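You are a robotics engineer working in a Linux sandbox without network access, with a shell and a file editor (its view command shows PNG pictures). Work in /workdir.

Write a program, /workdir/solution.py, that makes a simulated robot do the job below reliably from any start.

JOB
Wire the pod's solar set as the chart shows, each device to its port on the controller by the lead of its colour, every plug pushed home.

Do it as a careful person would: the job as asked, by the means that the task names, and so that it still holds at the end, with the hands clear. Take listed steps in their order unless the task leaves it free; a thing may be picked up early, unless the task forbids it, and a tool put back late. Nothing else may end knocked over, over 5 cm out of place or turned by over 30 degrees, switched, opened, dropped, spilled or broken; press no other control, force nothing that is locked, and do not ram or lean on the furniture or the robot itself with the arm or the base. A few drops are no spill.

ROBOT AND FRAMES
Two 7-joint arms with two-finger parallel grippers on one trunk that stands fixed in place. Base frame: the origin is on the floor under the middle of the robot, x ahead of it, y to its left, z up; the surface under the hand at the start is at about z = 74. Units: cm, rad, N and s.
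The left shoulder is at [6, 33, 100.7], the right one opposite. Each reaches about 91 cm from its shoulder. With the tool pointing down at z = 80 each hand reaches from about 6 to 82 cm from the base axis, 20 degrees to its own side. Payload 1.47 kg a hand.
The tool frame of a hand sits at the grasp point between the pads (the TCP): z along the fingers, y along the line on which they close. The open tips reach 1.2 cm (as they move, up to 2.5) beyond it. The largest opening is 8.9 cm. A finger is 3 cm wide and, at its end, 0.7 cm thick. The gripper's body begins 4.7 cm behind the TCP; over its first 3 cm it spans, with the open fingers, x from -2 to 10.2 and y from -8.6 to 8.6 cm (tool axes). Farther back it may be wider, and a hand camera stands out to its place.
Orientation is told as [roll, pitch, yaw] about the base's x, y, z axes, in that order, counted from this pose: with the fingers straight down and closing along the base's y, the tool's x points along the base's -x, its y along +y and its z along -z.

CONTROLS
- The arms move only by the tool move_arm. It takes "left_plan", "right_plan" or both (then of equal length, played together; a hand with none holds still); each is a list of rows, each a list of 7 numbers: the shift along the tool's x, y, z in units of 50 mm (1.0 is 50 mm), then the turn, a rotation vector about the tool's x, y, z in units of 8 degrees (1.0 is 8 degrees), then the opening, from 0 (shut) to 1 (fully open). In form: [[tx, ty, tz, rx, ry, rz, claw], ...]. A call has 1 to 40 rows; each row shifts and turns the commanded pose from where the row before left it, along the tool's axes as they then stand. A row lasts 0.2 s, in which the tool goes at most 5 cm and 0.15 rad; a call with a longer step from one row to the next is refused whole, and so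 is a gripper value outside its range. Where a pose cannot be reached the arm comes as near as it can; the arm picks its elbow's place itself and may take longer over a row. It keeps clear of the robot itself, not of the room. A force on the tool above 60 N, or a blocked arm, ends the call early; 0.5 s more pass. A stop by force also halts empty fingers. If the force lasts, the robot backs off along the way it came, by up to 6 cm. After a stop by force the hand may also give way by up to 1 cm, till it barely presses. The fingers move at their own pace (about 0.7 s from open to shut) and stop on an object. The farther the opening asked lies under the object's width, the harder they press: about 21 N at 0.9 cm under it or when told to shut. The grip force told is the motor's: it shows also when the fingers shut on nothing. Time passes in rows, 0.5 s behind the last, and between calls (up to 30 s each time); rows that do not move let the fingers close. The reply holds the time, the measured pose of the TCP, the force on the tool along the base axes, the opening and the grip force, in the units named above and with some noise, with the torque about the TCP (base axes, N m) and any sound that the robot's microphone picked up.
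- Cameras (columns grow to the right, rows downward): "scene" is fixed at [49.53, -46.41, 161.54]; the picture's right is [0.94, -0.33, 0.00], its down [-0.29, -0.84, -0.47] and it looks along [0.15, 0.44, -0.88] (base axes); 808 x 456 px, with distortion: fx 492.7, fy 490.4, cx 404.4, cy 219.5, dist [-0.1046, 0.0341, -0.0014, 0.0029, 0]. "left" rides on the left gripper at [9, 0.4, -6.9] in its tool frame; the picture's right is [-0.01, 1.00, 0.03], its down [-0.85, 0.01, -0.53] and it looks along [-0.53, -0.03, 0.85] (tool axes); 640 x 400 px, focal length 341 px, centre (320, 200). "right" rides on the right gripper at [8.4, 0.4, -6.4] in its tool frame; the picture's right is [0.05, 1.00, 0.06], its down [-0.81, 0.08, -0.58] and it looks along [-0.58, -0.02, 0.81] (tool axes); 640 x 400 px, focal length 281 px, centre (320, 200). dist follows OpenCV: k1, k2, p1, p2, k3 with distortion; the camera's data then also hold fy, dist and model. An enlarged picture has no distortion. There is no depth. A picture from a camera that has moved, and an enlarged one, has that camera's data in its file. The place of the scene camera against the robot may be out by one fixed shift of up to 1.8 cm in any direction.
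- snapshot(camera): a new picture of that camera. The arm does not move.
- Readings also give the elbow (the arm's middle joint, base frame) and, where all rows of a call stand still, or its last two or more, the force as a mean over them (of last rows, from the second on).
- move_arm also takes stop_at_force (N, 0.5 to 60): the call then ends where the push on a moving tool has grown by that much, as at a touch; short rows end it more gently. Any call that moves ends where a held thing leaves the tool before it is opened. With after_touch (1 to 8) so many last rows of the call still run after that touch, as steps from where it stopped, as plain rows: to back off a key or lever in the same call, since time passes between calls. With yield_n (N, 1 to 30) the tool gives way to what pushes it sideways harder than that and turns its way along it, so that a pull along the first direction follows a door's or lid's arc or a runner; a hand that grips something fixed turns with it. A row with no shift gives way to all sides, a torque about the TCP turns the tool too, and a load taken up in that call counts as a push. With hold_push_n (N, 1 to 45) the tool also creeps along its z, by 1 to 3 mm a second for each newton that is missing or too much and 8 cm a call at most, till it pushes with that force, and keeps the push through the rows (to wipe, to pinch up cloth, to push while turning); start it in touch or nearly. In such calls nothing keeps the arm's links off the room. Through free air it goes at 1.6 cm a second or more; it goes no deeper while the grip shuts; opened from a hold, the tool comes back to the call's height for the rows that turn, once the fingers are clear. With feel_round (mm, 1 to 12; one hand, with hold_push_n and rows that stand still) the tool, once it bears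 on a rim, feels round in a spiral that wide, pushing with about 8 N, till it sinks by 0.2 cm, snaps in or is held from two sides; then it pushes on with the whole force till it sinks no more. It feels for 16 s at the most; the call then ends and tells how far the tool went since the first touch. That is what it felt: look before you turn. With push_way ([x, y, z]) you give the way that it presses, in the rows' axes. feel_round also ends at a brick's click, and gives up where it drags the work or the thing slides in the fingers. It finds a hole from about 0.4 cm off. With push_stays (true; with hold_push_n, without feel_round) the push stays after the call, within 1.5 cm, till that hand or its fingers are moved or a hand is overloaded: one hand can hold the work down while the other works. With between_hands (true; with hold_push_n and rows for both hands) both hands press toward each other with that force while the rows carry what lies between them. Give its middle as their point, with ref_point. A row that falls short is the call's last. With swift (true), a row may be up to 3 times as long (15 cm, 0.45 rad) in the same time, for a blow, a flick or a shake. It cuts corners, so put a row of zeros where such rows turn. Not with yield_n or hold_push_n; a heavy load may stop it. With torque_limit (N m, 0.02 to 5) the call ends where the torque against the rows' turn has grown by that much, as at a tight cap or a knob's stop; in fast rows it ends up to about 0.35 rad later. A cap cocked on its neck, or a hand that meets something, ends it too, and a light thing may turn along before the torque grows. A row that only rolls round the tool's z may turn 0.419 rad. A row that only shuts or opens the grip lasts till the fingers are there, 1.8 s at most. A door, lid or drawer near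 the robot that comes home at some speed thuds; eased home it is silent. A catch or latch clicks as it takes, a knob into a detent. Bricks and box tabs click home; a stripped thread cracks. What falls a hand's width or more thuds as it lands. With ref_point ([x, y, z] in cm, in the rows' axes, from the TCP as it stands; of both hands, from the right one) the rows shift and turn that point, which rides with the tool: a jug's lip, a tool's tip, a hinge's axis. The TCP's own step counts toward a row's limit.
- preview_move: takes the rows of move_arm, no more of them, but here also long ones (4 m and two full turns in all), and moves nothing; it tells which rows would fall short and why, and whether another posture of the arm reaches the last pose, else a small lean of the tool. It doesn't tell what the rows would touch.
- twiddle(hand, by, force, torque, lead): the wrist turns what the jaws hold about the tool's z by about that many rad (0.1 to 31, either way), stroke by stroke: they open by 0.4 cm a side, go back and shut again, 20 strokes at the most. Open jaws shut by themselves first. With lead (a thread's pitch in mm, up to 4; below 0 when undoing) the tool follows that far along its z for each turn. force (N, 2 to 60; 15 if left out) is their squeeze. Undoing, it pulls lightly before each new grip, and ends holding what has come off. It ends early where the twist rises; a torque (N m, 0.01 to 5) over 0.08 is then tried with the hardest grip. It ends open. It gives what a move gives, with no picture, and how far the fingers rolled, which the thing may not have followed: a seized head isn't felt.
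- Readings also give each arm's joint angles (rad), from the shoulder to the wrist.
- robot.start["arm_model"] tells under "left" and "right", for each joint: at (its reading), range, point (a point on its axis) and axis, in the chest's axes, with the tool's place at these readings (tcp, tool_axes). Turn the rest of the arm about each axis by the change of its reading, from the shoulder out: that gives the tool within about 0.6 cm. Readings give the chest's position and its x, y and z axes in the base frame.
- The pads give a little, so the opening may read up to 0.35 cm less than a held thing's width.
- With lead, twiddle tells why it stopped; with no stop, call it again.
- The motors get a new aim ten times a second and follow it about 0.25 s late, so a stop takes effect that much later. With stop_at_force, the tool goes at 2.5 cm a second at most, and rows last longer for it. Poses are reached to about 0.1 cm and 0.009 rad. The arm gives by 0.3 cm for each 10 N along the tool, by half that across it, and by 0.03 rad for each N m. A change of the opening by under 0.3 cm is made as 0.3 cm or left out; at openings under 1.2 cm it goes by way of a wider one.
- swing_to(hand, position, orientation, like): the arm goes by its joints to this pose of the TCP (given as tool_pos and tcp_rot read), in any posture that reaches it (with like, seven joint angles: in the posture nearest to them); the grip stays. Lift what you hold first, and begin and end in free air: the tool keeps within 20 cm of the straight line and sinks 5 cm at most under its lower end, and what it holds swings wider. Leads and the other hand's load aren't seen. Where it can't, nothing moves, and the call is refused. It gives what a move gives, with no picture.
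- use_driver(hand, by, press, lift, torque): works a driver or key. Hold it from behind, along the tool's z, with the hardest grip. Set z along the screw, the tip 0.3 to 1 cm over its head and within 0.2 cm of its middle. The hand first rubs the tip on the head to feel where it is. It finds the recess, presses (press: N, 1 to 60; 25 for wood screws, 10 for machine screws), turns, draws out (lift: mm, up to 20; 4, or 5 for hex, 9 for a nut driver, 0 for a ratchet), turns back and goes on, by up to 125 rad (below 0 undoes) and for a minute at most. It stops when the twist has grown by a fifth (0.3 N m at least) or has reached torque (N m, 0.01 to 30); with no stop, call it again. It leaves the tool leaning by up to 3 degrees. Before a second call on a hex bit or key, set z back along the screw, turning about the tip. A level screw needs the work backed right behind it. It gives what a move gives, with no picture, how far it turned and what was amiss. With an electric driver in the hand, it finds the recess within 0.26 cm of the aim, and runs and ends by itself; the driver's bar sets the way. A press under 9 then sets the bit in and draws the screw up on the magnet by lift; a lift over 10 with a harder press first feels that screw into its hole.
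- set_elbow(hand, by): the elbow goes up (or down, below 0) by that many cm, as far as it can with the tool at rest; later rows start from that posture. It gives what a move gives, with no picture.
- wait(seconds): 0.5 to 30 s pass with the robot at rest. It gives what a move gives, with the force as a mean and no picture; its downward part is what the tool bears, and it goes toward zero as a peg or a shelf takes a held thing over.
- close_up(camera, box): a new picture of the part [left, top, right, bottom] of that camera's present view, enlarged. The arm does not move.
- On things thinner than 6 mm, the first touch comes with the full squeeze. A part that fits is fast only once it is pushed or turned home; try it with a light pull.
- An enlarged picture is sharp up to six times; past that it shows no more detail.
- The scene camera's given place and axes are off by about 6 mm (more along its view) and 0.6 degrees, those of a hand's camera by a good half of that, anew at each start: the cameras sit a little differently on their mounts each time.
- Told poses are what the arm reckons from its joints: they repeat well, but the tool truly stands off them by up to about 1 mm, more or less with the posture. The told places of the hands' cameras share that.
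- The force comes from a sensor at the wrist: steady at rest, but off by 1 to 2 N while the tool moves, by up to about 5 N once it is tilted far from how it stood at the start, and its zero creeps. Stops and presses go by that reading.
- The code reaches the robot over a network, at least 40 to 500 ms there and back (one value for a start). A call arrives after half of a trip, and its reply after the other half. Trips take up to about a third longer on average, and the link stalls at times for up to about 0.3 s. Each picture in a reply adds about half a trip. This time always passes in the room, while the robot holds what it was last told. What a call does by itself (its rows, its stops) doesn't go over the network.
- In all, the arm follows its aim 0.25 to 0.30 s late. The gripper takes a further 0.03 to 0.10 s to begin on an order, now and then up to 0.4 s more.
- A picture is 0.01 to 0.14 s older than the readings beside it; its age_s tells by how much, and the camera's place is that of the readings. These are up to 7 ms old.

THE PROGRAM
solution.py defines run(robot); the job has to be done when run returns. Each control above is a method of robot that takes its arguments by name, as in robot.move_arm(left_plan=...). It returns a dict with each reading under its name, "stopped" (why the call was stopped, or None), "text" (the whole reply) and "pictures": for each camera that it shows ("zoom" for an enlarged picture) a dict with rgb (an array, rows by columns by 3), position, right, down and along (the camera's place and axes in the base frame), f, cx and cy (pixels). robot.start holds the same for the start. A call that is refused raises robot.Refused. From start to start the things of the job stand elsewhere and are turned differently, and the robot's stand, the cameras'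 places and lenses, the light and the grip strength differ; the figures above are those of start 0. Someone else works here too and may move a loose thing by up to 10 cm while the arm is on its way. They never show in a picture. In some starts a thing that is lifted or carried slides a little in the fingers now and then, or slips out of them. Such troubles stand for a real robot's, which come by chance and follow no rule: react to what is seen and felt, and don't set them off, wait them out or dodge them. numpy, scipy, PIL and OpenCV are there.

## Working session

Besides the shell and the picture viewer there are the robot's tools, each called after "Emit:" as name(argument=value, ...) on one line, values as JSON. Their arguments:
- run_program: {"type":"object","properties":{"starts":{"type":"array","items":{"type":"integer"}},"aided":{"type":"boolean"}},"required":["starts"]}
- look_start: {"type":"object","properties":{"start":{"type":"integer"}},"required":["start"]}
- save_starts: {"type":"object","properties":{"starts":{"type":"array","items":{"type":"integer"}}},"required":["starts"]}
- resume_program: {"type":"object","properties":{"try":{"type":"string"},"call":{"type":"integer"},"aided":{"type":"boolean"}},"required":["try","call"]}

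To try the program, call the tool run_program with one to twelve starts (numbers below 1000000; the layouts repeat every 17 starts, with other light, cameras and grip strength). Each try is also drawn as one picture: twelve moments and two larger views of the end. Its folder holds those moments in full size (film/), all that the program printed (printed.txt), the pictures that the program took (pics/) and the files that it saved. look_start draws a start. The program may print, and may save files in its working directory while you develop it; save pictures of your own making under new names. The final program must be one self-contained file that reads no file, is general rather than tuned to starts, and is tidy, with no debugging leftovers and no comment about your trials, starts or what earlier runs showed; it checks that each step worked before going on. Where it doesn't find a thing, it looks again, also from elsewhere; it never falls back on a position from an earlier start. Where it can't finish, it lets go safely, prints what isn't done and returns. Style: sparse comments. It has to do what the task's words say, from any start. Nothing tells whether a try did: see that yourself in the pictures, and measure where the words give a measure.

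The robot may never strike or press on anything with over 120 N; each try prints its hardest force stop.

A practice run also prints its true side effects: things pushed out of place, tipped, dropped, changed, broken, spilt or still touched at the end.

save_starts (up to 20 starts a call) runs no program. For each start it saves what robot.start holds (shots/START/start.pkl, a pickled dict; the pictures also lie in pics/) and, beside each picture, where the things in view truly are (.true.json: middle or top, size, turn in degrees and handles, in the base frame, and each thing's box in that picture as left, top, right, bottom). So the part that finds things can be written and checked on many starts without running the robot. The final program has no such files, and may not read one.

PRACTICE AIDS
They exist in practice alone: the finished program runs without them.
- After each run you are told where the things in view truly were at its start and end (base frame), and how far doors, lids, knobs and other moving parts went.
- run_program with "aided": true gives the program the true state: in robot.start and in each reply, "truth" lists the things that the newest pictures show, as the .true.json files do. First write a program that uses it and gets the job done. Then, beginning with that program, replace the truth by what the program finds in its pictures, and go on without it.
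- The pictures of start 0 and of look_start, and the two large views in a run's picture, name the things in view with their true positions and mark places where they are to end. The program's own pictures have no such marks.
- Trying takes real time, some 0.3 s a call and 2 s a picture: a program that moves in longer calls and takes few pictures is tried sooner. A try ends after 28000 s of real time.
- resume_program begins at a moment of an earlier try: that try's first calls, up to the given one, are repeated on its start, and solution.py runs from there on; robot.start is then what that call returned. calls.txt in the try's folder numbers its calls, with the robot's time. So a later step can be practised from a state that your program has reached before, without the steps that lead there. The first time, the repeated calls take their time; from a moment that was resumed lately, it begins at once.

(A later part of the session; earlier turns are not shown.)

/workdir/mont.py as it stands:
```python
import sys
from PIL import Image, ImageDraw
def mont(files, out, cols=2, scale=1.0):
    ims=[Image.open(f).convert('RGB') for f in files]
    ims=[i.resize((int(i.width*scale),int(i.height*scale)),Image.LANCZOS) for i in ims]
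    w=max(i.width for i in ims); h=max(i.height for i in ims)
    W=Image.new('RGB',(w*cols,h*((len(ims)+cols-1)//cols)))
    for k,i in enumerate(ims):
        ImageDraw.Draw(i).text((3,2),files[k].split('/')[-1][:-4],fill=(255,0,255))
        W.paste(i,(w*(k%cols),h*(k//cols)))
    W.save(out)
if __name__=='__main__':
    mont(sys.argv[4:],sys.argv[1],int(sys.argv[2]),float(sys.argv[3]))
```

Emit:
run_program(starts=[103,104,105,107,108,109,110,112,113,114,116,118], aided=true)

```text
start 103: the program ran to its end; ended at 660 s after 415 calls; force stops 0; side effects: none; picture: runs/016_start103/film.png
truly, at the start (base frame, cm): yellow lead middle [49.6, -8.2, 73.4]; yellow plug middle [48.5, 15.2, 73.7], turned 173.0 degrees; yellow plug middle [46.4, -31.3, 73.7], turned -18.0 degrees; red lead middle [59.6, 18.3, 73.3]; red plug middle [54.0, 41.4, 73.7], turned 18.0 degrees; red plug middle [62.5, -5.4, 73.7], turned 180.0 degrees; purple lead middle [45.3, 1.3, 73.3]; purple plug middle [43.8, 25.1, 73.7], turned 179.0 degrees; purple plug middle [43.6, -22.3, 73.7], turned 0.0 degrees; blue lead middle [58.4, -6.3, 73.4]; blue plug middle [56.9, 15.6, 73.7], turned -38.0 degrees; blue plug middle [60.1, -28.0, 73.7], turned -42.0 degrees; green lead middle [51.5, 13.4, 73.3]; green plug middle [48.9, 36.2, 73.7], turned -24.0 degrees; green plug middle [55.4, -9.9, 73.7], turned -179.0 degrees
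truly, at the end (base frame, cm): yellow lead middle [70.9, 23.2, 82.9]; yellow plug middle [66.2, 39.3, 78.2], turned 23.0 degrees; yellow plug middle [66.8, 7.5, 78.2], turned -116.0 degrees; red lead middle [69.1, 15.2, 81.4]; red plug middle [66.5, 23.8, 78.3], turned 19.0 degrees; red plug middle [66.6, 11.6, 78.2], turned -164.0 degrees; purple lead middle [75.1, -9.3, 80.2]; purple plug middle [67.0, -5.0, 78.2], turned -47.0 degrees; purple plug middle [67.4, -14.2, 78.2], turned 177.0 degrees; blue lead middle [73.8, -10.3, 82.8]; blue plug middle [66.9, 3.3, 78.2], turned -18.0 degrees; blue plug middle [67.5, -23.9, 78.2], turned 164.0 degrees; green lead middle [72.3, -17.0, 83.2]; green plug middle [66.9, -0.8, 78.2], turned 33.0 degrees; green plug middle [67.7, -33.6, 78.2], turned 157.0 degrees; fudge box middle [34.4, -50.4, 80.5], turned 170.0 degrees
truly, parts that move: electrical kit case lid turns from 0 (shut) to 105 (open) degrees: -0 at the start, -0 to -0 on the way, -0 at the end
All five leads are wired.

start 104: the program ran to its end; ended at 779 s after 422 calls; force stops 0; side effects: none; picture: runs/016_start104/film.png
truly, at the start (base frame, cm): yellow lead middle [41.5, -9.7, 74.7]; yellow plug middle [44.5, 12.5, 74.9], turned -39.0 degrees; yellow plug middle [47.4, -32.5, 74.9], turned -160.0 degrees; red lead middle [62.7, 10.9, 74.5]; red plug middle [65.7, 34.6, 74.9], turned -8.0 degrees; red plug middle [59.8, -12.9, 74.9], turned 172.0 degrees; purple lead middle [45.3, -2.3, 74.5]; purple plug middle [48.3, 21.4, 74.9], turned 67.0 degrees; purple plug middle [42.3, -26.1, 74.9], turned 12.0 degrees; blue lead middle [52.2, -9.8, 74.5]; blue plug middle [56.0, 13.5, 74.9], turned 5.0 degrees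; blue plug middle [54.6, -33.1, 74.9], turned -165.0 degrees; green lead middle [58.8, 3.5, 74.5]; green plug middle [58.6, 27.5, 74.9], turned 130.0 degrees; green plug middle [59.4, -20.3, 74.9], turned 10.0 degrees; chutney jar middle [41.9, 38.8, 79.0], turned -125.0 degrees
truly, at the end (base frame, cm): yellow lead middle [74.3, 15.5, 84.4]; yellow plug middle [70.5, 31.6, 79.4], turned 28.0 degrees; yellow plug middle [67.0, -0.1, 79.4], turned 164.0 degrees; red lead middle [72.5, 10.3, 81.0]; red plug middle [67.5, 4.0, 79.4], turned 129.0 degrees; red plug middle [68.9, 16.2, 79.4], turned -169.0 degrees; purple lead middle [73.3, -17.7, 81.3]; purple plug middle [65.8, -12.4, 79.4], turned -38.0 degrees; purple plug middle [65.0, -21.6, 79.4], turned 165.0 degrees; blue lead middle [71.3, -19.6, 84.0]; blue plug middle [66.6, -4.2, 79.4], turned -30.0 degrees; blue plug middle [63.8, -31.2, 79.4], turned 148.0 degrees; green lead middle [69.4, -25.4, 84.4]; green plug middle [66.2, -8.3, 79.4], turned 15.0 degrees; green plug middle [62.9, -41.0, 79.4], turned 142.0 degrees; chutney jar middle [41.9, 38.8, 79.0], turned -125.0 degrees
All five leads are wired.

start 105: the program ran to its end; ended at 823 s after 526 calls; force stops 0; side effects: none; picture: runs/016_start105/film.png
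truly, at the start (base frame, cm): yellow lead middle [41.5, -10.8, 73.6]; yellow plug middle [54.8, 8.5, 73.9], turned -53.0 degrees; yellow plug middle [40.3, -31.8, 73.8], turned -133.0 degrees; red lead middle [63.0, 5.6, 73.5]; red plug middle [63.3, 29.6, 73.8], turned 3.0 degrees; red plug middle [63.5, -18.3, 74.2], turned 175.0 degrees; purple lead middle [49.6, -1.0, 73.6]; purple plug middle [51.4, 20.6, 73.8], turned -34.0 degrees; purple plug middle [46.5, -22.7, 73.8], turned 148.0 degrees; blue lead middle [62.8, -22.7, 73.5]; blue plug middle [56.6, -0.7, 73.8], turned 41.0 degrees; blue plug middle [63.1, -46.6, 73.8], turned 177.0 degrees; green lead middle [52.6, -7.3, 73.7]; green plug middle [54.5, 15.8, 73.8], turned 159.0 degrees; green plug middle [57.2, -30.5, 73.8], turned 16.0 degrees; baked bean tin middle [36.9, -51.0, 78.6], turned 50.0 degrees
truly, at the end (base frame, cm): yellow lead middle [73.3, 12.9, 83.3]; yellow plug middle [67.8, 29.0, 78.4], turned 27.0 degrees; yellow plug middle [67.5, -2.8, 78.4], turned -173.0 degrees; red lead middle [71.9, 7.9, 80.0]; red plug middle [67.5, 1.4, 78.4], turned 146.0 degrees; red plug middle [67.7, 13.5, 78.4], turned -174.0 degrees; purple lead middle [71.0, -17.9, 83.8]; purple plug middle [67.4, -15.4, 78.4], turned -87.0 degrees; purple plug middle [67.5, -24.5, 78.4], turned 167.0 degrees; blue lead middle [71.4, -23.2, 80.0]; blue plug middle [67.4, -34.2, 78.4], turned -18.0 degrees; blue plug middle [67.4, -7.0, 78.4], turned 2.0 degrees; green lead middle [69.5, -27.0, 80.4]; green plug middle [67.5, -11.2, 78.4], turned -34.0 degrees; green plug middle [67.4, -44.0, 78.4], turned -155.0 degrees; baked bean tin middle [36.9, -51.0, 78.6], turned 50.0 degrees
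Setback: the fingers closed on nothing
All five leads are wired.

start 107: the program ran to its end; ended at 650 s after 408 calls; force stops 0; side effects: none; picture: runs/016_start107/film.png
truly, at the start (base frame, cm): yellow lead middle [48.5, 2.3, 74.1]; yellow plug middle [40.2, 23.9, 74.4], turned -157.0 degrees; yellow plug middle [46.2, -19.4, 74.4], turned -38.0 degrees; red lead middle [57.7, 18.6, 74.0]; red plug middle [52.5, 41.2, 74.4], turned 9.0 degrees; red plug middle [60.4, -5.1, 74.4], turned -172.0 degrees; purple lead middle [46.0, 23.9, 74.1]; purple plug middle [49.7, 47.3, 74.4], turned 1.0 degrees; purple plug middle [41.4, 0.5, 74.4], turned 178.0 degrees; blue lead middle [54.5, -5.6, 74.1]; blue plug middle [56.0, 18.0, 74.4], turned -8.0 degrees; blue plug middle [48.1, -27.5, 74.4], turned 141.0 degrees; green lead middle [56.8, 3.4, 74.0]; green plug middle [52.2, 24.8, 74.4], turned 11.0 degrees; green plug middle [58.9, -19.7, 74.4], turned -160.0 degrees; chutney jar middle [50.7, 67.3, 78.5], turned 21.0 degrees
truly, at the end (base frame, cm): yellow lead middle [70.9, 28.0, 83.8]; yellow plug middle [65.7, 43.4, 78.9], turned 5.0 degrees; yellow plug middle [65.1, 11.6, 78.9], turned -121.0 degrees; red lead middle [67.6, 19.9, 81.7]; red plug middle [65.4, 27.9, 78.9], turned 31.0 degrees; red plug middle [65.1, 15.7, 78.9], turned -146.0 degrees; purple lead middle [72.9, -4.8, 81.6]; purple plug middle [64.8, -0.9, 78.9], turned -45.0 degrees; purple plug middle [64.8, -10.1, 78.9], turned -180.0 degrees; blue lead middle [71.0, -7.3, 83.5]; blue plug middle [65.0, 7.4, 78.9], turned -40.0 degrees; blue plug middle [64.5, -19.8, 78.9], turned 155.0 degrees; green lead middle [68.5, -12.1, 84.4]; green plug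 middle [64.9, 3.2, 78.9], turned 27.0 degrees; green plug middle [64.5, -29.6, 78.9], turned 139.0 degrees; tea caddy middle [37.2, -47.7, 80.7], turned -164.0 degrees
All five leads are wired.

start 108: the program ran to its end; ended at 873 s after 519 calls; force stops 0; side effects: none; picture: runs/016_start108/film.png
truly, at the start (base frame, cm): yellow lead middle [47.6, -8.1, 74.4]; yellow plug middle [45.6, 15.9, 74.8], turned 27.0 degrees; yellow plug middle [49.6, -32.0, 74.8], turned 14.0 degrees; red lead middle [51.0, -4.0, 74.5]; red plug middle [63.1, 16.4, 74.8], turned 135.0 degrees; red plug middle [40.9, -25.8, 74.8], turned -27.0 degrees; purple lead middle [61.0, 8.5, 74.4]; purple plug middle [60.5, 32.4, 74.8], turned 8.0 degrees; purple plug middle [61.8, -15.5, 74.8], turned -176.0 degrees; blue lead middle [59.0, -14.8, 74.5]; blue plug middle [59.1, 9.3, 74.8], turned 179.0 degrees; blue plug middle [60.5, -38.8, 74.8], turned 3.0 degrees; green lead middle [50.3, -0.1, 74.6]; green plug middle [49.1, 23.7, 74.8], turned -168.0 degrees; green plug middle [53.1, -23.8, 74.8], turned 11.0 degrees; firewood log middle [43.0, -53.6, 86.1], turned 124.0 degrees
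truly, at the end (base frame, cm): yellow lead middle [73.0, 11.1, 85.0]; yellow plug middle [68.8, 26.6, 79.6], turned 17.0 degrees; yellow plug middle [66.7, -4.9, 79.6], turned -157.0 degrees; red lead middle [75.2, 3.7, 84.0]; red plug middle [67.8, 11.2, 79.6], turned 4.0 degrees; red plug middle [67.0, -0.5, 79.6], turned -165.0 degrees; purple lead middle [65.2, -18.9, 82.8]; purple plug middle [65.9, -18.1, 79.6], turned 1.0 degrees; purple plug middle [65.4, -26.7, 79.6], turned 37.0 degrees; blue lead middle [69.5, -25.7, 80.9]; blue plug middle [64.8, -36.4, 79.6], turned -33.0 degrees; blue plug middle [66.5, -9.3, 79.6], turned -3.0 degrees; green lead middle [70.2, -30.7, 84.3]; green plug middle [66.2, -13.7, 79.6], turned 10.0 degrees; green plug middle [64.1, -46.2, 79.6], turned 133.0 degrees; firewood log middle [43.0, -53.6, 86.1], turned 124.0 degrees
Setback: the fingers closed on nothing
Setback: the fingers closed on nothing
All five leads are wired.

start 109: the program ran to its end; ended at 913 s after 510 calls; force stops 0; side effects: none; picture: runs/016_start109/film.png
truly, at the start (base frame, cm): yellow lead middle [47.7, -17.8, 74.1]; yellow plug middle [48.3, 5.9, 74.5], turned 8.0 degrees; yellow plug middle [42.8, -40.4, 74.5], turned -30.0 degrees; red lead middle [58.3, 8.4, 74.1]; red plug middle [57.7, 32.3, 74.5], turned 12.0 degrees; red plug middle [59.6, -15.4, 74.5], turned 6.0 degrees; purple lead middle [44.4, 7.2, 74.2]; purple plug middle [43.9, 30.7, 74.5], turned -3.0 degrees; purple plug middle [37.3, -14.6, 74.5], turned 144.0 degrees; blue lead middle [56.0, -10.0, 74.1]; blue plug middle [59.4, 13.0, 74.5], turned -17.0 degrees; blue plug middle [57.3, -33.3, 74.5], turned 159.0 degrees; green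 lead middle [46.8, 0.0, 74.1]; green plug middle [49.8, 23.8, 74.5], turned 109.0 degrees; green plug middle [43.8, -23.7, 74.5], turned -3.0 degrees
truly, at the end (base frame, cm): yellow lead middle [69.1, 17.9, 84.0]; yellow plug middle [63.8, 33.1, 79.0], turned 29.0 degrees; yellow plug middle [63.7, 1.3, 79.0], turned -180.0 degrees; red lead middle [71.6, 11.1, 85.0]; red plug middle [63.8, 17.7, 79.0], turned 12.0 degrees; red plug middle [63.7, 5.5, 79.0], turned -139.0 degrees; purple lead middle [71.5, -14.8, 84.6]; purple plug middle [63.7, -11.2, 79.0], turned 41.0 degrees; purple plug middle [63.9, -20.4, 79.0], turned 157.0 degrees; blue lead middle [70.5, -16.6, 83.1]; blue plug middle [63.7, -2.9, 79.0], turned 17.0 degrees; blue plug middle [63.8, -30.0, 79.0], turned 135.0 degrees; green lead middle [68.8, -23.8, 83.4]; green plug middle [63.7, -7.0, 79.0], turned 8.0 degrees; green plug middle [63.9, -39.8, 79.0], turned 147.0 degrees; poncho box middle [36.5, 53.3, 82.8], turned 40.0 degrees
truly, parts that move: electrical kit case lid turns from 0 (shut) to 105 (open) degrees: -0 at the start, -0 to -0 on the way, -0 at the end
All five leads are wired.

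start 110: the program ran to its end; ended at 690 s after 448 calls; force stops 0; side effects: none; picture: runs/016_start110/film.png
truly, at the start (base frame, cm): yellow lead middle [55.2, -11.2, 73.8]; yellow plug middle [56.0, 12.3, 74.2], turned -172.0 degrees; yellow plug middle [58.8, -34.0, 74.2], turned 13.0 degrees; red lead middle [63.1, 10.1, 73.8]; red plug middle [58.5, 33.6, 74.1], turned 14.0 degrees; red plug middle [67.5, -13.4, 74.1], turned -162.0 degrees; purple lead middle [44.7, 16.8, 73.8]; purple plug middle [53.0, 35.1, 74.1], turned -59.0 degrees; purple plug middle [52.2, -4.1, 74.1], turned -150.0 degrees; blue lead middle [58.6, -14.4, 74.1]; blue plug middle [55.3, 8.6, 74.1], turned -11.0 degrees; blue plug middle [68.5, -35.9, 74.1], turned -155.0 degrees; green lead middle [64.7, -3.9, 74.2]; green plug middle [57.8, 18.9, 74.2], turned -167.0 degrees; green plug middle [68.8, -27.0, 74.3], turned -33.0 degrees
truly, at the end (base frame, cm): yellow lead middle [74.4, 22.3, 83.9]; yellow plug middle [67.6, 36.9, 78.8], turned 26.0 degrees; yellow plug middle [70.2, 5.3, 78.8], turned -169.0 degrees; red lead middle [72.2, 12.6, 81.9]; red plug middle [68.9, 21.5, 78.8], turned 9.0 degrees; red plug middle [69.8, 9.6, 78.8], turned -131.0 degrees; purple lead middle [79.8, -12.0, 81.6]; purple plug middle [71.2, -7.5, 78.8], turned -22.0 degrees; purple plug middle [72.1, -16.4, 78.8], turned 169.0 degrees; blue lead middle [77.7, -12.3, 83.7]; blue plug middle [70.5, 1.0, 78.8], turned 68.0 degrees; blue plug middle [72.8, -26.1, 78.8], turned 65.0 degrees; green lead middle [77.3, -19.4, 83.9]; green plug middle [70.9, -3.2, 78.8], turned 11.0 degrees; green plug middle [73.7, -35.8, 78.8], turned 159.0 degrees
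All five leads are wired.

start 112: the program ran to its end; ended at 706 s after 434 calls; force stops 0; side effects: none; picture: runs/016_start112/film.png
truly, at the start (base frame, cm): yellow lead middle [44.8, -8.6, 73.5]; yellow plug middle [42.0, 14.6, 73.9], turned 172.0 degrees; yellow plug middle [48.8, -31.6, 73.9], turned -8.0 degrees; red lead middle [60.7, 15.9, 73.6]; red plug middle [61.1, 39.8, 73.9], turned -180.0 degrees; red plug middle [63.1, -7.9, 74.3], turned 12.0 degrees; purple lead middle [54.2, 10.2, 73.5]; purple plug middle [57.2, 33.6, 73.9], turned 163.0 degrees; purple plug middle [59.4, -12.4, 73.9], turned 31.0 degrees; blue lead middle [61.1, -7.0, 73.6]; blue plug middle [63.1, 16.9, 73.9], turned -8.0 degrees; blue plug middle [59.5, -31.0, 73.9], turned 174.0 degrees; green lead middle [62.3, 7.3, 73.5]; green plug middle [62.7, 31.3, 73.9], turned 171.0 degrees; green plug middle [63.3, -16.7, 73.9], turned 0.0 degrees; firewood log middle [44.2, -51.2, 85.2], turned 48.0 degrees
truly, at the end (base frame, cm): yellow lead middle [72.6, 22.7, 83.7]; yellow plug middle [67.3, 37.8, 78.5], turned 21.0 degrees; yellow plug middle [67.4, 6.1, 78.6], turned -147.0 degrees; red lead middle [69.4, 12.6, 81.7]; red plug middle [67.4, 22.3, 78.6], turned 22.0 degrees; red plug middle [67.4, 10.4, 78.6], turned 155.0 degrees; purple lead middle [75.3, -10.5, 80.4]; purple plug middle [67.4, -6.8, 78.6], turned -29.0 degrees; purple plug middle [67.6, -15.7, 78.5], turned 175.0 degrees; blue lead middle [73.8, -12.4, 83.5]; blue plug middle [67.4, 1.8, 78.7], turned -13.0 degrees; blue plug middle [67.6, -25.4, 78.5], turned 152.0 degrees; green lead middle [72.6, -19.2, 83.6]; green plug middle [67.4, -2.6, 78.6], turned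 -5.0 degrees; green plug middle [67.6, -35.2, 78.5], turned 178.0 degrees; firewood log middle [44.2, -51.2, 85.2], turned 48.0 degrees
truly, parts that move: electrical kit case lid turns from 0 (shut) to 105 (open) degrees: -0 at the start, -0 to -0 on the way, -0 at the end
All five leads are wired.

start 113: the program ran to its end; ended at 880 s after 529 calls; force stops 0; side effects: none; picture: runs/016_start113/film.png
truly, at the start (base frame, cm): yellow lead middle [53.3, -13.6, 74.1]; yellow plug middle [47.8, 8.1, 74.3], turned -5.0 degrees; yellow plug middle [60.1, -35.2, 74.3], turned 178.0 degrees; red lead middle [61.0, 5.1, 74.0]; red plug middle [57.1, 28.7, 74.3], turned 24.0 degrees; red plug middle [64.9, -18.5, 74.3], turned 22.0 degrees; purple lead middle [53.1, -3.9, 74.0]; purple plug middle [49.0, 18.1, 74.3], turned -137.0 degrees; purple plug middle [48.8, -27.2, 74.3], turned -16.0 degrees; blue lead middle [63.7, -19.7, 74.0]; blue plug middle [60.3, 3.6, 74.3], turned 5.0 degrees; blue plug middle [61.9, -41.7, 74.3], turned -34.0 degrees; green lead middle [55.0, -10.8, 74.1]; green plug middle [57.8, 12.8, 74.3], turned 175.0 degrees; green plug middle [55.7, -33.6, 74.3], turned 16.0 degrees; firewood log middle [49.3, -58.0, 85.7], turned 170.0 degrees
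truly, at the end (base frame, cm): yellow lead middle [75.5, 14.9, 84.0]; yellow plug middle [69.4, 30.5, 78.8], turned 44.0 degrees; yellow plug middle [71.1, -1.4, 78.8], turned 122.0 degrees; red lead middle [72.9, 8.1, 80.8]; red plug middle [70.3, 15.0, 78.8], turned 8.0 degrees; red plug middle [70.8, 2.7, 78.8], turned -112.0 degrees; purple lead middle [79.9, -17.7, 80.2]; purple plug middle [71.8, -13.7, 78.8], turned -33.0 degrees; purple plug middle [72.5, -22.9, 78.8], turned 172.0 degrees; blue lead middle [78.5, -19.2, 83.5]; blue plug middle [71.3, -5.5, 78.8], turned -7.0 degrees; blue plug middle [73.0, -32.6, 78.8], turned 163.0 degrees; green lead middle [77.5, -25.9, 83.5]; green plug middle [71.6, -9.6, 78.8], turned 7.0 degrees; green plug middle [73.7, -42.4, 78.8], turned 160.0 degrees; firewood log middle [49.3, -58.0, 85.7], turned 170.0 degrees
All five leads are wired.

start 114: the program ran to its end; ended at 864 s after 469 calls; force stops 0; side effects: none; picture: runs/016_start114/film.png
truly, at the start (base frame, cm): yellow lead middle [53.1, -18.7, 73.4]; yellow plug middle [54.5, 4.9, 73.7], turned 175.0 degrees; yellow plug middle [56.1, -41.1, 73.7], turned -148.0 degrees; red lead middle [60.0, 1.5, 73.4]; red plug middle [63.0, 24.2, 73.7], turned -168.0 degrees; red plug middle [62.7, -20.4, 73.7], turned 40.0 degrees; purple lead middle [46.4, 4.4, 73.4]; purple plug middle [43.5, 27.7, 73.7], turned -155.0 degrees; purple plug middle [49.8, -19.2, 73.7], turned 9.0 degrees; blue lead middle [56.6, -9.2, 73.4]; blue plug middle [55.2, 14.6, 73.7], turned -173.0 degrees; blue plug middle [58.2, -33.0, 73.7], turned 163.0 degrees; green lead middle [52.3, 1.2, 73.4]; green plug middle [59.4, 24.1, 73.7], turned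 87.0 degrees; green plug middle [45.3, -21.6, 73.7], turned -11.0 degrees; tea caddy middle [41.0, 48.8, 80.1], turned 13.0 degrees
truly, at the end (base frame, cm): yellow lead middle [74.9, 15.0, 83.4]; yellow plug middle [70.9, 30.9, 78.1], turned 29.0 degrees; yellow plug middle [68.7, -1.0, 78.2], turned 165.0 degrees; red lead middle [70.9, 5.6, 81.1]; red plug middle [69.8, 15.4, 78.2], turned 6.0 degrees; red plug middle [68.9, 3.1, 78.2], turned -163.0 degrees; purple lead middle [75.6, -18.2, 80.3]; purple plug middle [67.8, -13.2, 78.1], turned -26.0 degrees; purple plug middle [67.4, -22.5, 78.1], turned 165.0 degrees; blue lead middle [74.0, -19.3, 82.8]; blue plug middle [68.4, -5.0, 78.1], turned -6.0 degrees; blue plug middle [66.7, -32.2, 78.1], turned 157.0 degrees; green lead middle [72.1, -25.9, 83.1]; green plug middle [68.1, -9.1, 78.1], turned 24.0 degrees; green plug middle [66.2, -42.0, 78.1], turned 148.0 degrees; tea caddy middle [41.0, 48.8, 80.1], turned 13.0 degrees
All five leads are wired.

start 116: the program ran to its end; ended at 628 s after 409 calls; force stops 0; side effects: none; picture: runs/016_start116/film.png
truly, at the start (base frame, cm): yellow lead middle [50.3, 5.7, 74.8]; yellow plug middle [42.7, 28.1, 75.0], turned -156.0 degrees; yellow plug middle [48.8, -16.5, 75.0], turned -47.0 degrees; red lead middle [64.2, 17.7, 74.7]; red plug middle [62.8, 41.7, 75.0], turned 13.0 degrees; red plug middle [65.6, -6.3, 75.0], turned 22.0 degrees; purple lead middle [54.0, 16.1, 75.1]; purple plug middle [60.4, 37.6, 75.0], turned -164.0 degrees; purple plug middle [45.9, -5.4, 75.0], turned -20.0 degrees; blue lead middle [62.2, -0.7, 74.8]; blue plug middle [65.7, 22.8, 75.0], turned -5.0 degrees; blue plug middle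 [56.0, -23.4, 75.0], turned 175.0 degrees; green lead middle [59.2, -8.6, 74.8]; green plug middle [58.5, 13.4, 75.0], turned -32.0 degrees; green plug middle [67.1, -30.8, 75.0], turned -170.0 degrees
truly, at the end (base frame, cm): yellow lead middle [75.4, 24.1, 84.8]; yellow plug middle [69.5, 39.0, 79.7], turned 18.0 degrees; yellow plug middle [70.4, 7.4, 79.7], turned -151.0 degrees; red lead middle [72.6, 14.8, 83.1]; red plug middle [69.9, 23.5, 79.7], turned 38.0 degrees; red plug middle [70.2, 11.7, 79.7], turned -171.0 degrees; purple lead middle [73.8, -6.3, 82.6]; purple plug middle [70.8, -5.6, 79.7], turned -61.0 degrees; purple plug middle [71.0, -14.5, 79.7], turned -135.0 degrees; blue lead middle [77.2, -11.1, 84.4]; blue plug middle [70.5, 3.0, 79.7], turned 3.0 degrees; blue plug middle [71.4, -24.2, 79.8], turned 141.0 degrees; green lead middle [72.7, -18.5, 81.6]; green plug middle [71.6, -34.0, 79.7], turned -26.0 degrees; green plug middle [70.7, -1.3, 79.7], turned 85.0 degrees; water bottle middle [54.6, 58.3, 84.3], turned 60.0 degrees
All five leads are wired.

start 118: the program ran to its end; ended at 758 s after 425 calls; force stops 0; side effects: none; picture: runs/016_start118/film.png
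truly, at the start (base frame, cm): yellow lead middle [43.7, 1.7, 75.1]; yellow plug middle [41.2, 25.6, 75.5], turned 31.0 degrees; yellow plug middle [46.2, -22.1, 75.5], turned 16.0 degrees; red lead middle [54.9, 17.9, 75.1]; red plug middle [58.4, 37.7, 75.5], turned -45.0 degrees; red plug middle [57.3, -4.1, 75.5], turned -17.0 degrees; purple lead middle [48.6, 21.6, 75.1]; purple plug middle [50.1, 45.5, 75.5], turned 171.0 degrees; purple plug middle [47.2, -2.3, 75.5], turned -1.0 degrees; blue lead middle [53.9, -9.1, 75.1]; blue plug middle [55.3, 13.8, 75.5], turned -14.0 degrees; blue plug middle [53.2, -30.4, 75.5], turned -58.0 degrees; green lead middle [48.0, 10.1, 75.5]; green plug middle [43.9, 32.7, 75.5], turned 24.0 degrees; green plug middle [47.2, -12.6, 75.5], turned -155.0 degrees
truly, at the end (base frame, cm): yellow lead middle [69.2, 22.7, 85.2]; yellow plug middle [63.6, 37.9, 80.0], turned 35.0 degrees; yellow plug middle [64.2, 6.1, 80.1], turned -169.0 degrees; red lead middle [72.2, 15.2, 84.3]; red plug middle [63.9, 22.4, 80.1], turned 18.0 degrees; red plug middle [64.1, 10.3, 80.0], turned 152.0 degrees; purple lead middle [72.6, -10.2, 84.5]; purple plug middle [64.4, -6.4, 80.1], turned -7.0 degrees; purple plug middle [64.8, -15.6, 80.0], turned 171.0 degrees; blue lead middle [70.9, -11.2, 84.9]; blue plug middle [64.3, 1.9, 80.1], turned 10.0 degrees; blue plug middle [64.9, -25.3, 80.1], turned 170.0 degrees; green lead middle [69.8, -19.1, 84.3]; green plug middle [64.3, -2.3, 80.1], turned 24.0 degrees; green plug middle [65.2, -35.1, 80.1], turned 136.0 degrees
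truly, parts that move: electrical kit case lid turns from 0 (shut) to 105 (open) degrees: -0 at the start, -0 to -0 on the way, -0 at the end
All five leads are wired.
```

```bash
cd /workdir && cp -r src src_016 && cat > st <<'EOF'
#!/bin/bash
for d in runs/$1_*; do L=$d/log.txt; echo "${d:9} snap $(grep -c 'heard.*snap' $L) pop $(grep -c 'heard.*pop' $L) other[$(grep 'heard' $L | grep -v 'heard: snap$' | sed 's/.*heard: //' | tr '\n' ' ')] tug $(grep -c TUG $L) sweep $(grep -c SWEEP $L) contacts $(grep -c CONTACT $L) rock $(grep -c ROCK $L) doubt $(grep -c DOUBT $L) left $(grep -c 'left the' $L) | $(grep STAND $L | tail -10 | awk '{printf "%s/%s ", $4,$6}')"; done
EOF
chmod +x st; ./st 016; cat runs/016_*/log.txt | grep '  >' | sed -E 's/^\[[0-9]+\] +> //; s/[0-9.]+/N/g' | sort | uniq -c | sort -rn | cut -c1-220 | head -20
```

```text
start103 snap 10 pop 0 other[] tug 2 sweep 0 contacts 10 rock 0 doubt 0 left 0 | 1.00/-0.01 1.00/-0.08 1.00/-0.07 1.00/-0.04 1.00/-0.02 1.00/-0.01 1.00/-0.07 1.00/-0.10 1.00/0.00 1.00/-0.02 
start104 snap 10 pop 0 other[] tug 1 sweep 0 contacts 10 rock 0 doubt 0 left 0 | 1.00/0.05 1.00/0.03 1.00/-0.01 1.00/0.03 1.00/0.03 1.00/0.05 1.00/0.01 1.00/-0.02 1.00/0.00 1.00/-0.01 
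start105 snap 10 pop 0 other[] tug 3 sweep 0 contacts 10 rock 0 doubt 0 left 0 | 1.00/0.03 0.85/0.03 1.00/-0.00 1.00/0.04 1.00/0.04 1.00/0.01 1.00/-0.01 1.00/-0.04 1.00/0.01 1.00/-0.03 
start107 snap 10 pop 0 other[] tug 0 sweep 1 contacts 11 rock 0 doubt 0 left 0 | 1.00/-0.00 1.00/-0.04 1.00/-0.04 1.00/-0.06 0.98/0.05 1.00/0.03 1.00/0.02 1.00/-0.02 1.00/0.04 1.00/-0.06 
start108 snap 10 pop 0 other[] tug 7 sweep 0 contacts 10 rock 0 doubt 0 left 0 | 1.00/0.03 1.00/0.00 0.96/-0.06 1.00/0.01 1.00/-0.03 1.00/-0.04 1.00/-0.05 1.00/-0.06 1.00/0.05 1.00/-0.02 
start109 snap 10 pop 0 other[] tug 2 sweep 0 contacts 11 rock 0 doubt 0 left 0 | 1.00/0.05 1.00/-0.02 1.00/-0.05 1.00/0.04 1.00/-0.00 1.00/-0.01 1.00/-0.02 1.00/-0.09 1.00/0.04 1.00/0.02 
start110 snap 10 pop 0 other[] tug 4 sweep 0 contacts 10 rock 0 doubt 0 left 0 | 1.00/0.01 1.00/-0.09 1.00/-0.09 1.00/0.00 1.00/-0.02 1.00/-0.06 1.00/-0.05 1.00/-0.06 1.00/0.05 1.00/0.00 
start112 snap 10 pop 0 other[] tug 2 sweep 0 contacts 10 rock 0 doubt 0 left 0 | 1.00/0.09 1.00/0.11 1.00/0.04 1.00/0.10 1.00/0.06 1.00/0.14 0.88/0.08 1.00/0.05 0.98/0.10 0.98/0.01 
start113 snap 10 pop 0 other[] tug 3 sweep 0 contacts 10 rock 0 doubt 0 left 0 | 1.00/0.10 1.00/0.05 1.00/0.00 1.00/0.06 0.98/0.00 1.00/0.05 1.00/-0.02 1.00/-0.05 1.00/-0.01 1.00/-0.06 
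start114 snap 10 pop 0 other[] tug 5 sweep 0 contacts 10 rock 0 doubt 0 left 0 | 1.00/0.06 1.00/0.07 1.00/-0.01 1.00/0.04 1.00/0.02 1.00/0.00 0.89/-0.02 1.00/-0.08 1.00/-0.07 1.00/-0.17 
start116 snap 10 pop 0 other[] tug 1 sweep 0 contacts 10 rock 0 doubt 0 left 0 | 1.00/0.03 0.89/0.05 0.98/-0.06 1.00/0.09 1.00/0.07 1.00/-0.04 1.00/0.01 1.00/-0.02 1.00/0.02 1.00/-0.03 
start118 snap 10 pop 0 other[] tug 3 sweep 0 contacts 10 rock 0 doubt 0 left 0 | 1.00/0.09 1.00/0.03 1.00/-0.02 1.00/-0.00 0.98/-0.02 1.00/0.05 1.00/0.04 1.00/0.02 1.00/0.00 1.00/-0.03 
    120 heard: snap
     71 stopped in row N (right hand): the force on the tool changed by as much as was asked; the commanded pose now lies on the row's line, as far along as the tool got
     55 stopped in row N (left hand): the force on the tool changed by as much as was asked; the commanded pose now lies on the row's line, as far along as the tool got
```

View /workdir/runs/016_start112/film.png

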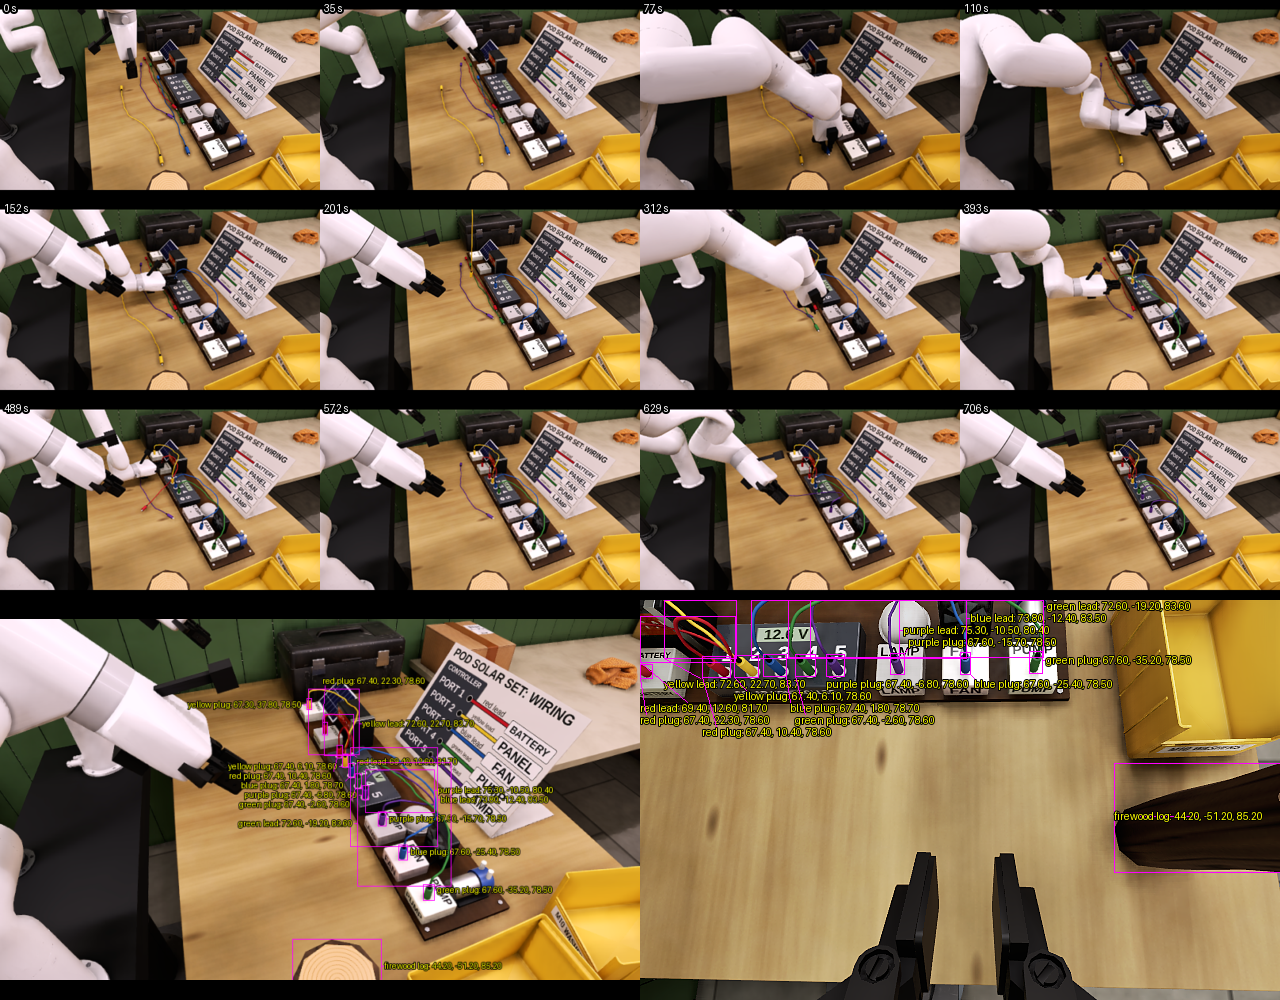

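```bash
cd /workdir && grep -n "DONE" runs/016_start112/log.txt | head -3; N=$(grep "DONE blue 2" runs/016_start112/log.txt | tr -d '[]' | cut -d' ' -f1); ./seg 016_start112 $((N-14)) $N; ls runs/016_start112/*standing.png | tail -10; python3 mont.py v/a.png 3 0.7 $(ls runs/016_start112/*standing.png | tail -8 | head -6)
```

```text
98:[75] DONE blue 8
156:[107] DONE blue 2
218:[142] DONE yellow 5
[93] swing L [55.34  1.79 85.22] [ 0.3 80. ] F [ 0.5 -0.2 -0.2] w 1.36 26.6
[93]    TRUE [57.4, 1.8, 84.7] tilt 0 [82.4, 87.1] in tool [-0.15  0.    2.12]
[94]  L [65.15  1.85 82.22] [ 0.4 80. ] F [ 0.7 -0.4  0. ] w 1.36 26.6
[94]    TRUE [67.2, 1.8, 81.7] tilt 0 [79.4, 84.1] in tool [-0.16  0.06  2.11]
[95] HELD 0.89 [-0.32  0.    2.3 ] [-0.09  0.02 -0.08] [-0.    0.02 -0.01] hole [ 0.01 -0.01  0.  ]
[95]    TRUE [67.2, 1.8, 81.7] tilt 0 [79.4, 84.1] in tool [-0.16  0.06  2.11]
[96]  L [65.27  1.91 80.67] [ 0.4 80.4] F [ 0.5 -0.2  0.3] w 1.36 26.9
[96]    TRUE [67.3, 1.9, 80.2] tilt 0 [77.9, 82.6] in tool [-0.12  0.03  2.08]
[97]  L [65.25  1.93 79.88] [ 0.4 80.4] F [ 0.8 -0.3  0.2] w 1.36 26.8
[97]    TRUE [67.3, 1.9, 79.4] tilt 0 [77.1, 81.8] in tool [-0.13  0.05  2.1 ]
[97]    CONTACT [ 0.01  0.03 -0.38] [ 0.3 -0.1 -0.1]
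[98]  L [65.32  1.78 79.83] [ 0.2 80.6] F [ 2.  -2.3  1.2] w 1.36 27.0
[98]    TRUE [67.4, 1.8, 79.4] tilt 1 [77.1, 81.7] in tool [-0.09 -0.01  2.12]
[98]    EASED [ 0.08 -0.12 -0.43] [ 1.5 -2.1  0.9]
[99]  L [65.32  1.79 79.63] [ 0.3 80.9] F [ 2.6 -2.1  4.5] w 1.36 26.7
[99]    TRUE [67.4, 1.8, 79.2] tilt 2 [76.9, 81.6] in tool [-0.1  -0.    2.12]
[99]    PRESS [ 0.    0.01 -0.2 ] [ 2.1 -1.9  4.2]
[100]  L [65.31  1.79 79.47] [ 0.3 81. ] F [ 2.6 -1.8  7.3] w 1.36 27.4
[100]    TRUE [67.4, 1.8, 79.1] tilt 2 [76.7, 81.4] in tool [-0.04  0.    2.12]
[100]    PRESS [-0.01  0.01 -0.36] [ 2.1 -1.6  7. ]
[101]  L [65.3   1.79 79.39] [ 0.3 81.1] F [ 4.1 -2.6  9.9] w 1.36 26.8
[101]    TRUE [67.3, 1.8, 79.0] tilt 2 [76.6, 81.3] in tool [-0.08  0.    2.04]
[101]    PRESS [-0.02  0.01 -0.44] [ 3.6 -2.4  9.6]
[102]  L [65.33  1.8  79.11] [ 0.4 80.4] F [ 6.1 -2.3 10.9] w 1.36 26.9
[102]      > heard: snap
[102]    TRUE [67.4, 1.8, 78.7] tilt 1 [76.3, 81.0] in tool [-0.06  0.02  2.11]
[102]    PRESS [ 0.01  0.02 -0.72] [ 5.6 -2.1 10.6]
[103]  L [65.32  1.8  79.09] [ 0.5 80.9] F [ 4.3 -1.3 15.7] w 1.36 26.7
[103]    TRUE [67.4, 1.8, 78.7] tilt 2 [76.3, 81.0] in tool [-0.06  0.02  2.12]
[103]    PRESS [ 0.    0.02 -0.74] [ 3.8 -1.1 15.4]
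[104]  L [65.32  1.8  79.1 ] [ 0.4 80.9] F [ 0.7 -2.8  1.2] w 1.36 27.4
[104]    TRUE [67.4, 1.8, 78.7] tilt 2 [76.3, 81.0] in tool [-0.07  0.01  2.12]
[105]  L [65.35  1.9  79.1 ] [ 0.4 80.9] F [0.7 0.2 0.9] w 2.24 0.2
[106]  L [59.43  1.84 80.46] [ 0.3 79.9] F [ 0.5 -0.5  0.1] w 2.24 0.0
[107] STAND 2 1.00 gap 0.15 [ 0.04 -0.01 -1.  ]
[107]    TRUE [67.4, 1.8, 78.7] tilt 2 [76.3, 81.0] in tool [-0.34  0.09  8.15]
[107] DONE blue 2
runs/016_start112/p0416_right_standing.png
runs/016_start112/p0417_right_standing.png
runs/016_start112/p0418_right_standing.png
runs/016_start112/p0420_right_standing.png
runs/016_start112/p0421_right_standing.png
runs/016_start112/p0426_left_standing.png
runs/016_start112/p0427_left_standing.png
runs/016_start112/p0428_left_standing.png
runs/016_start112/p0430_left_standing.png
runs/016_start112/p0431_left_standing.png
```

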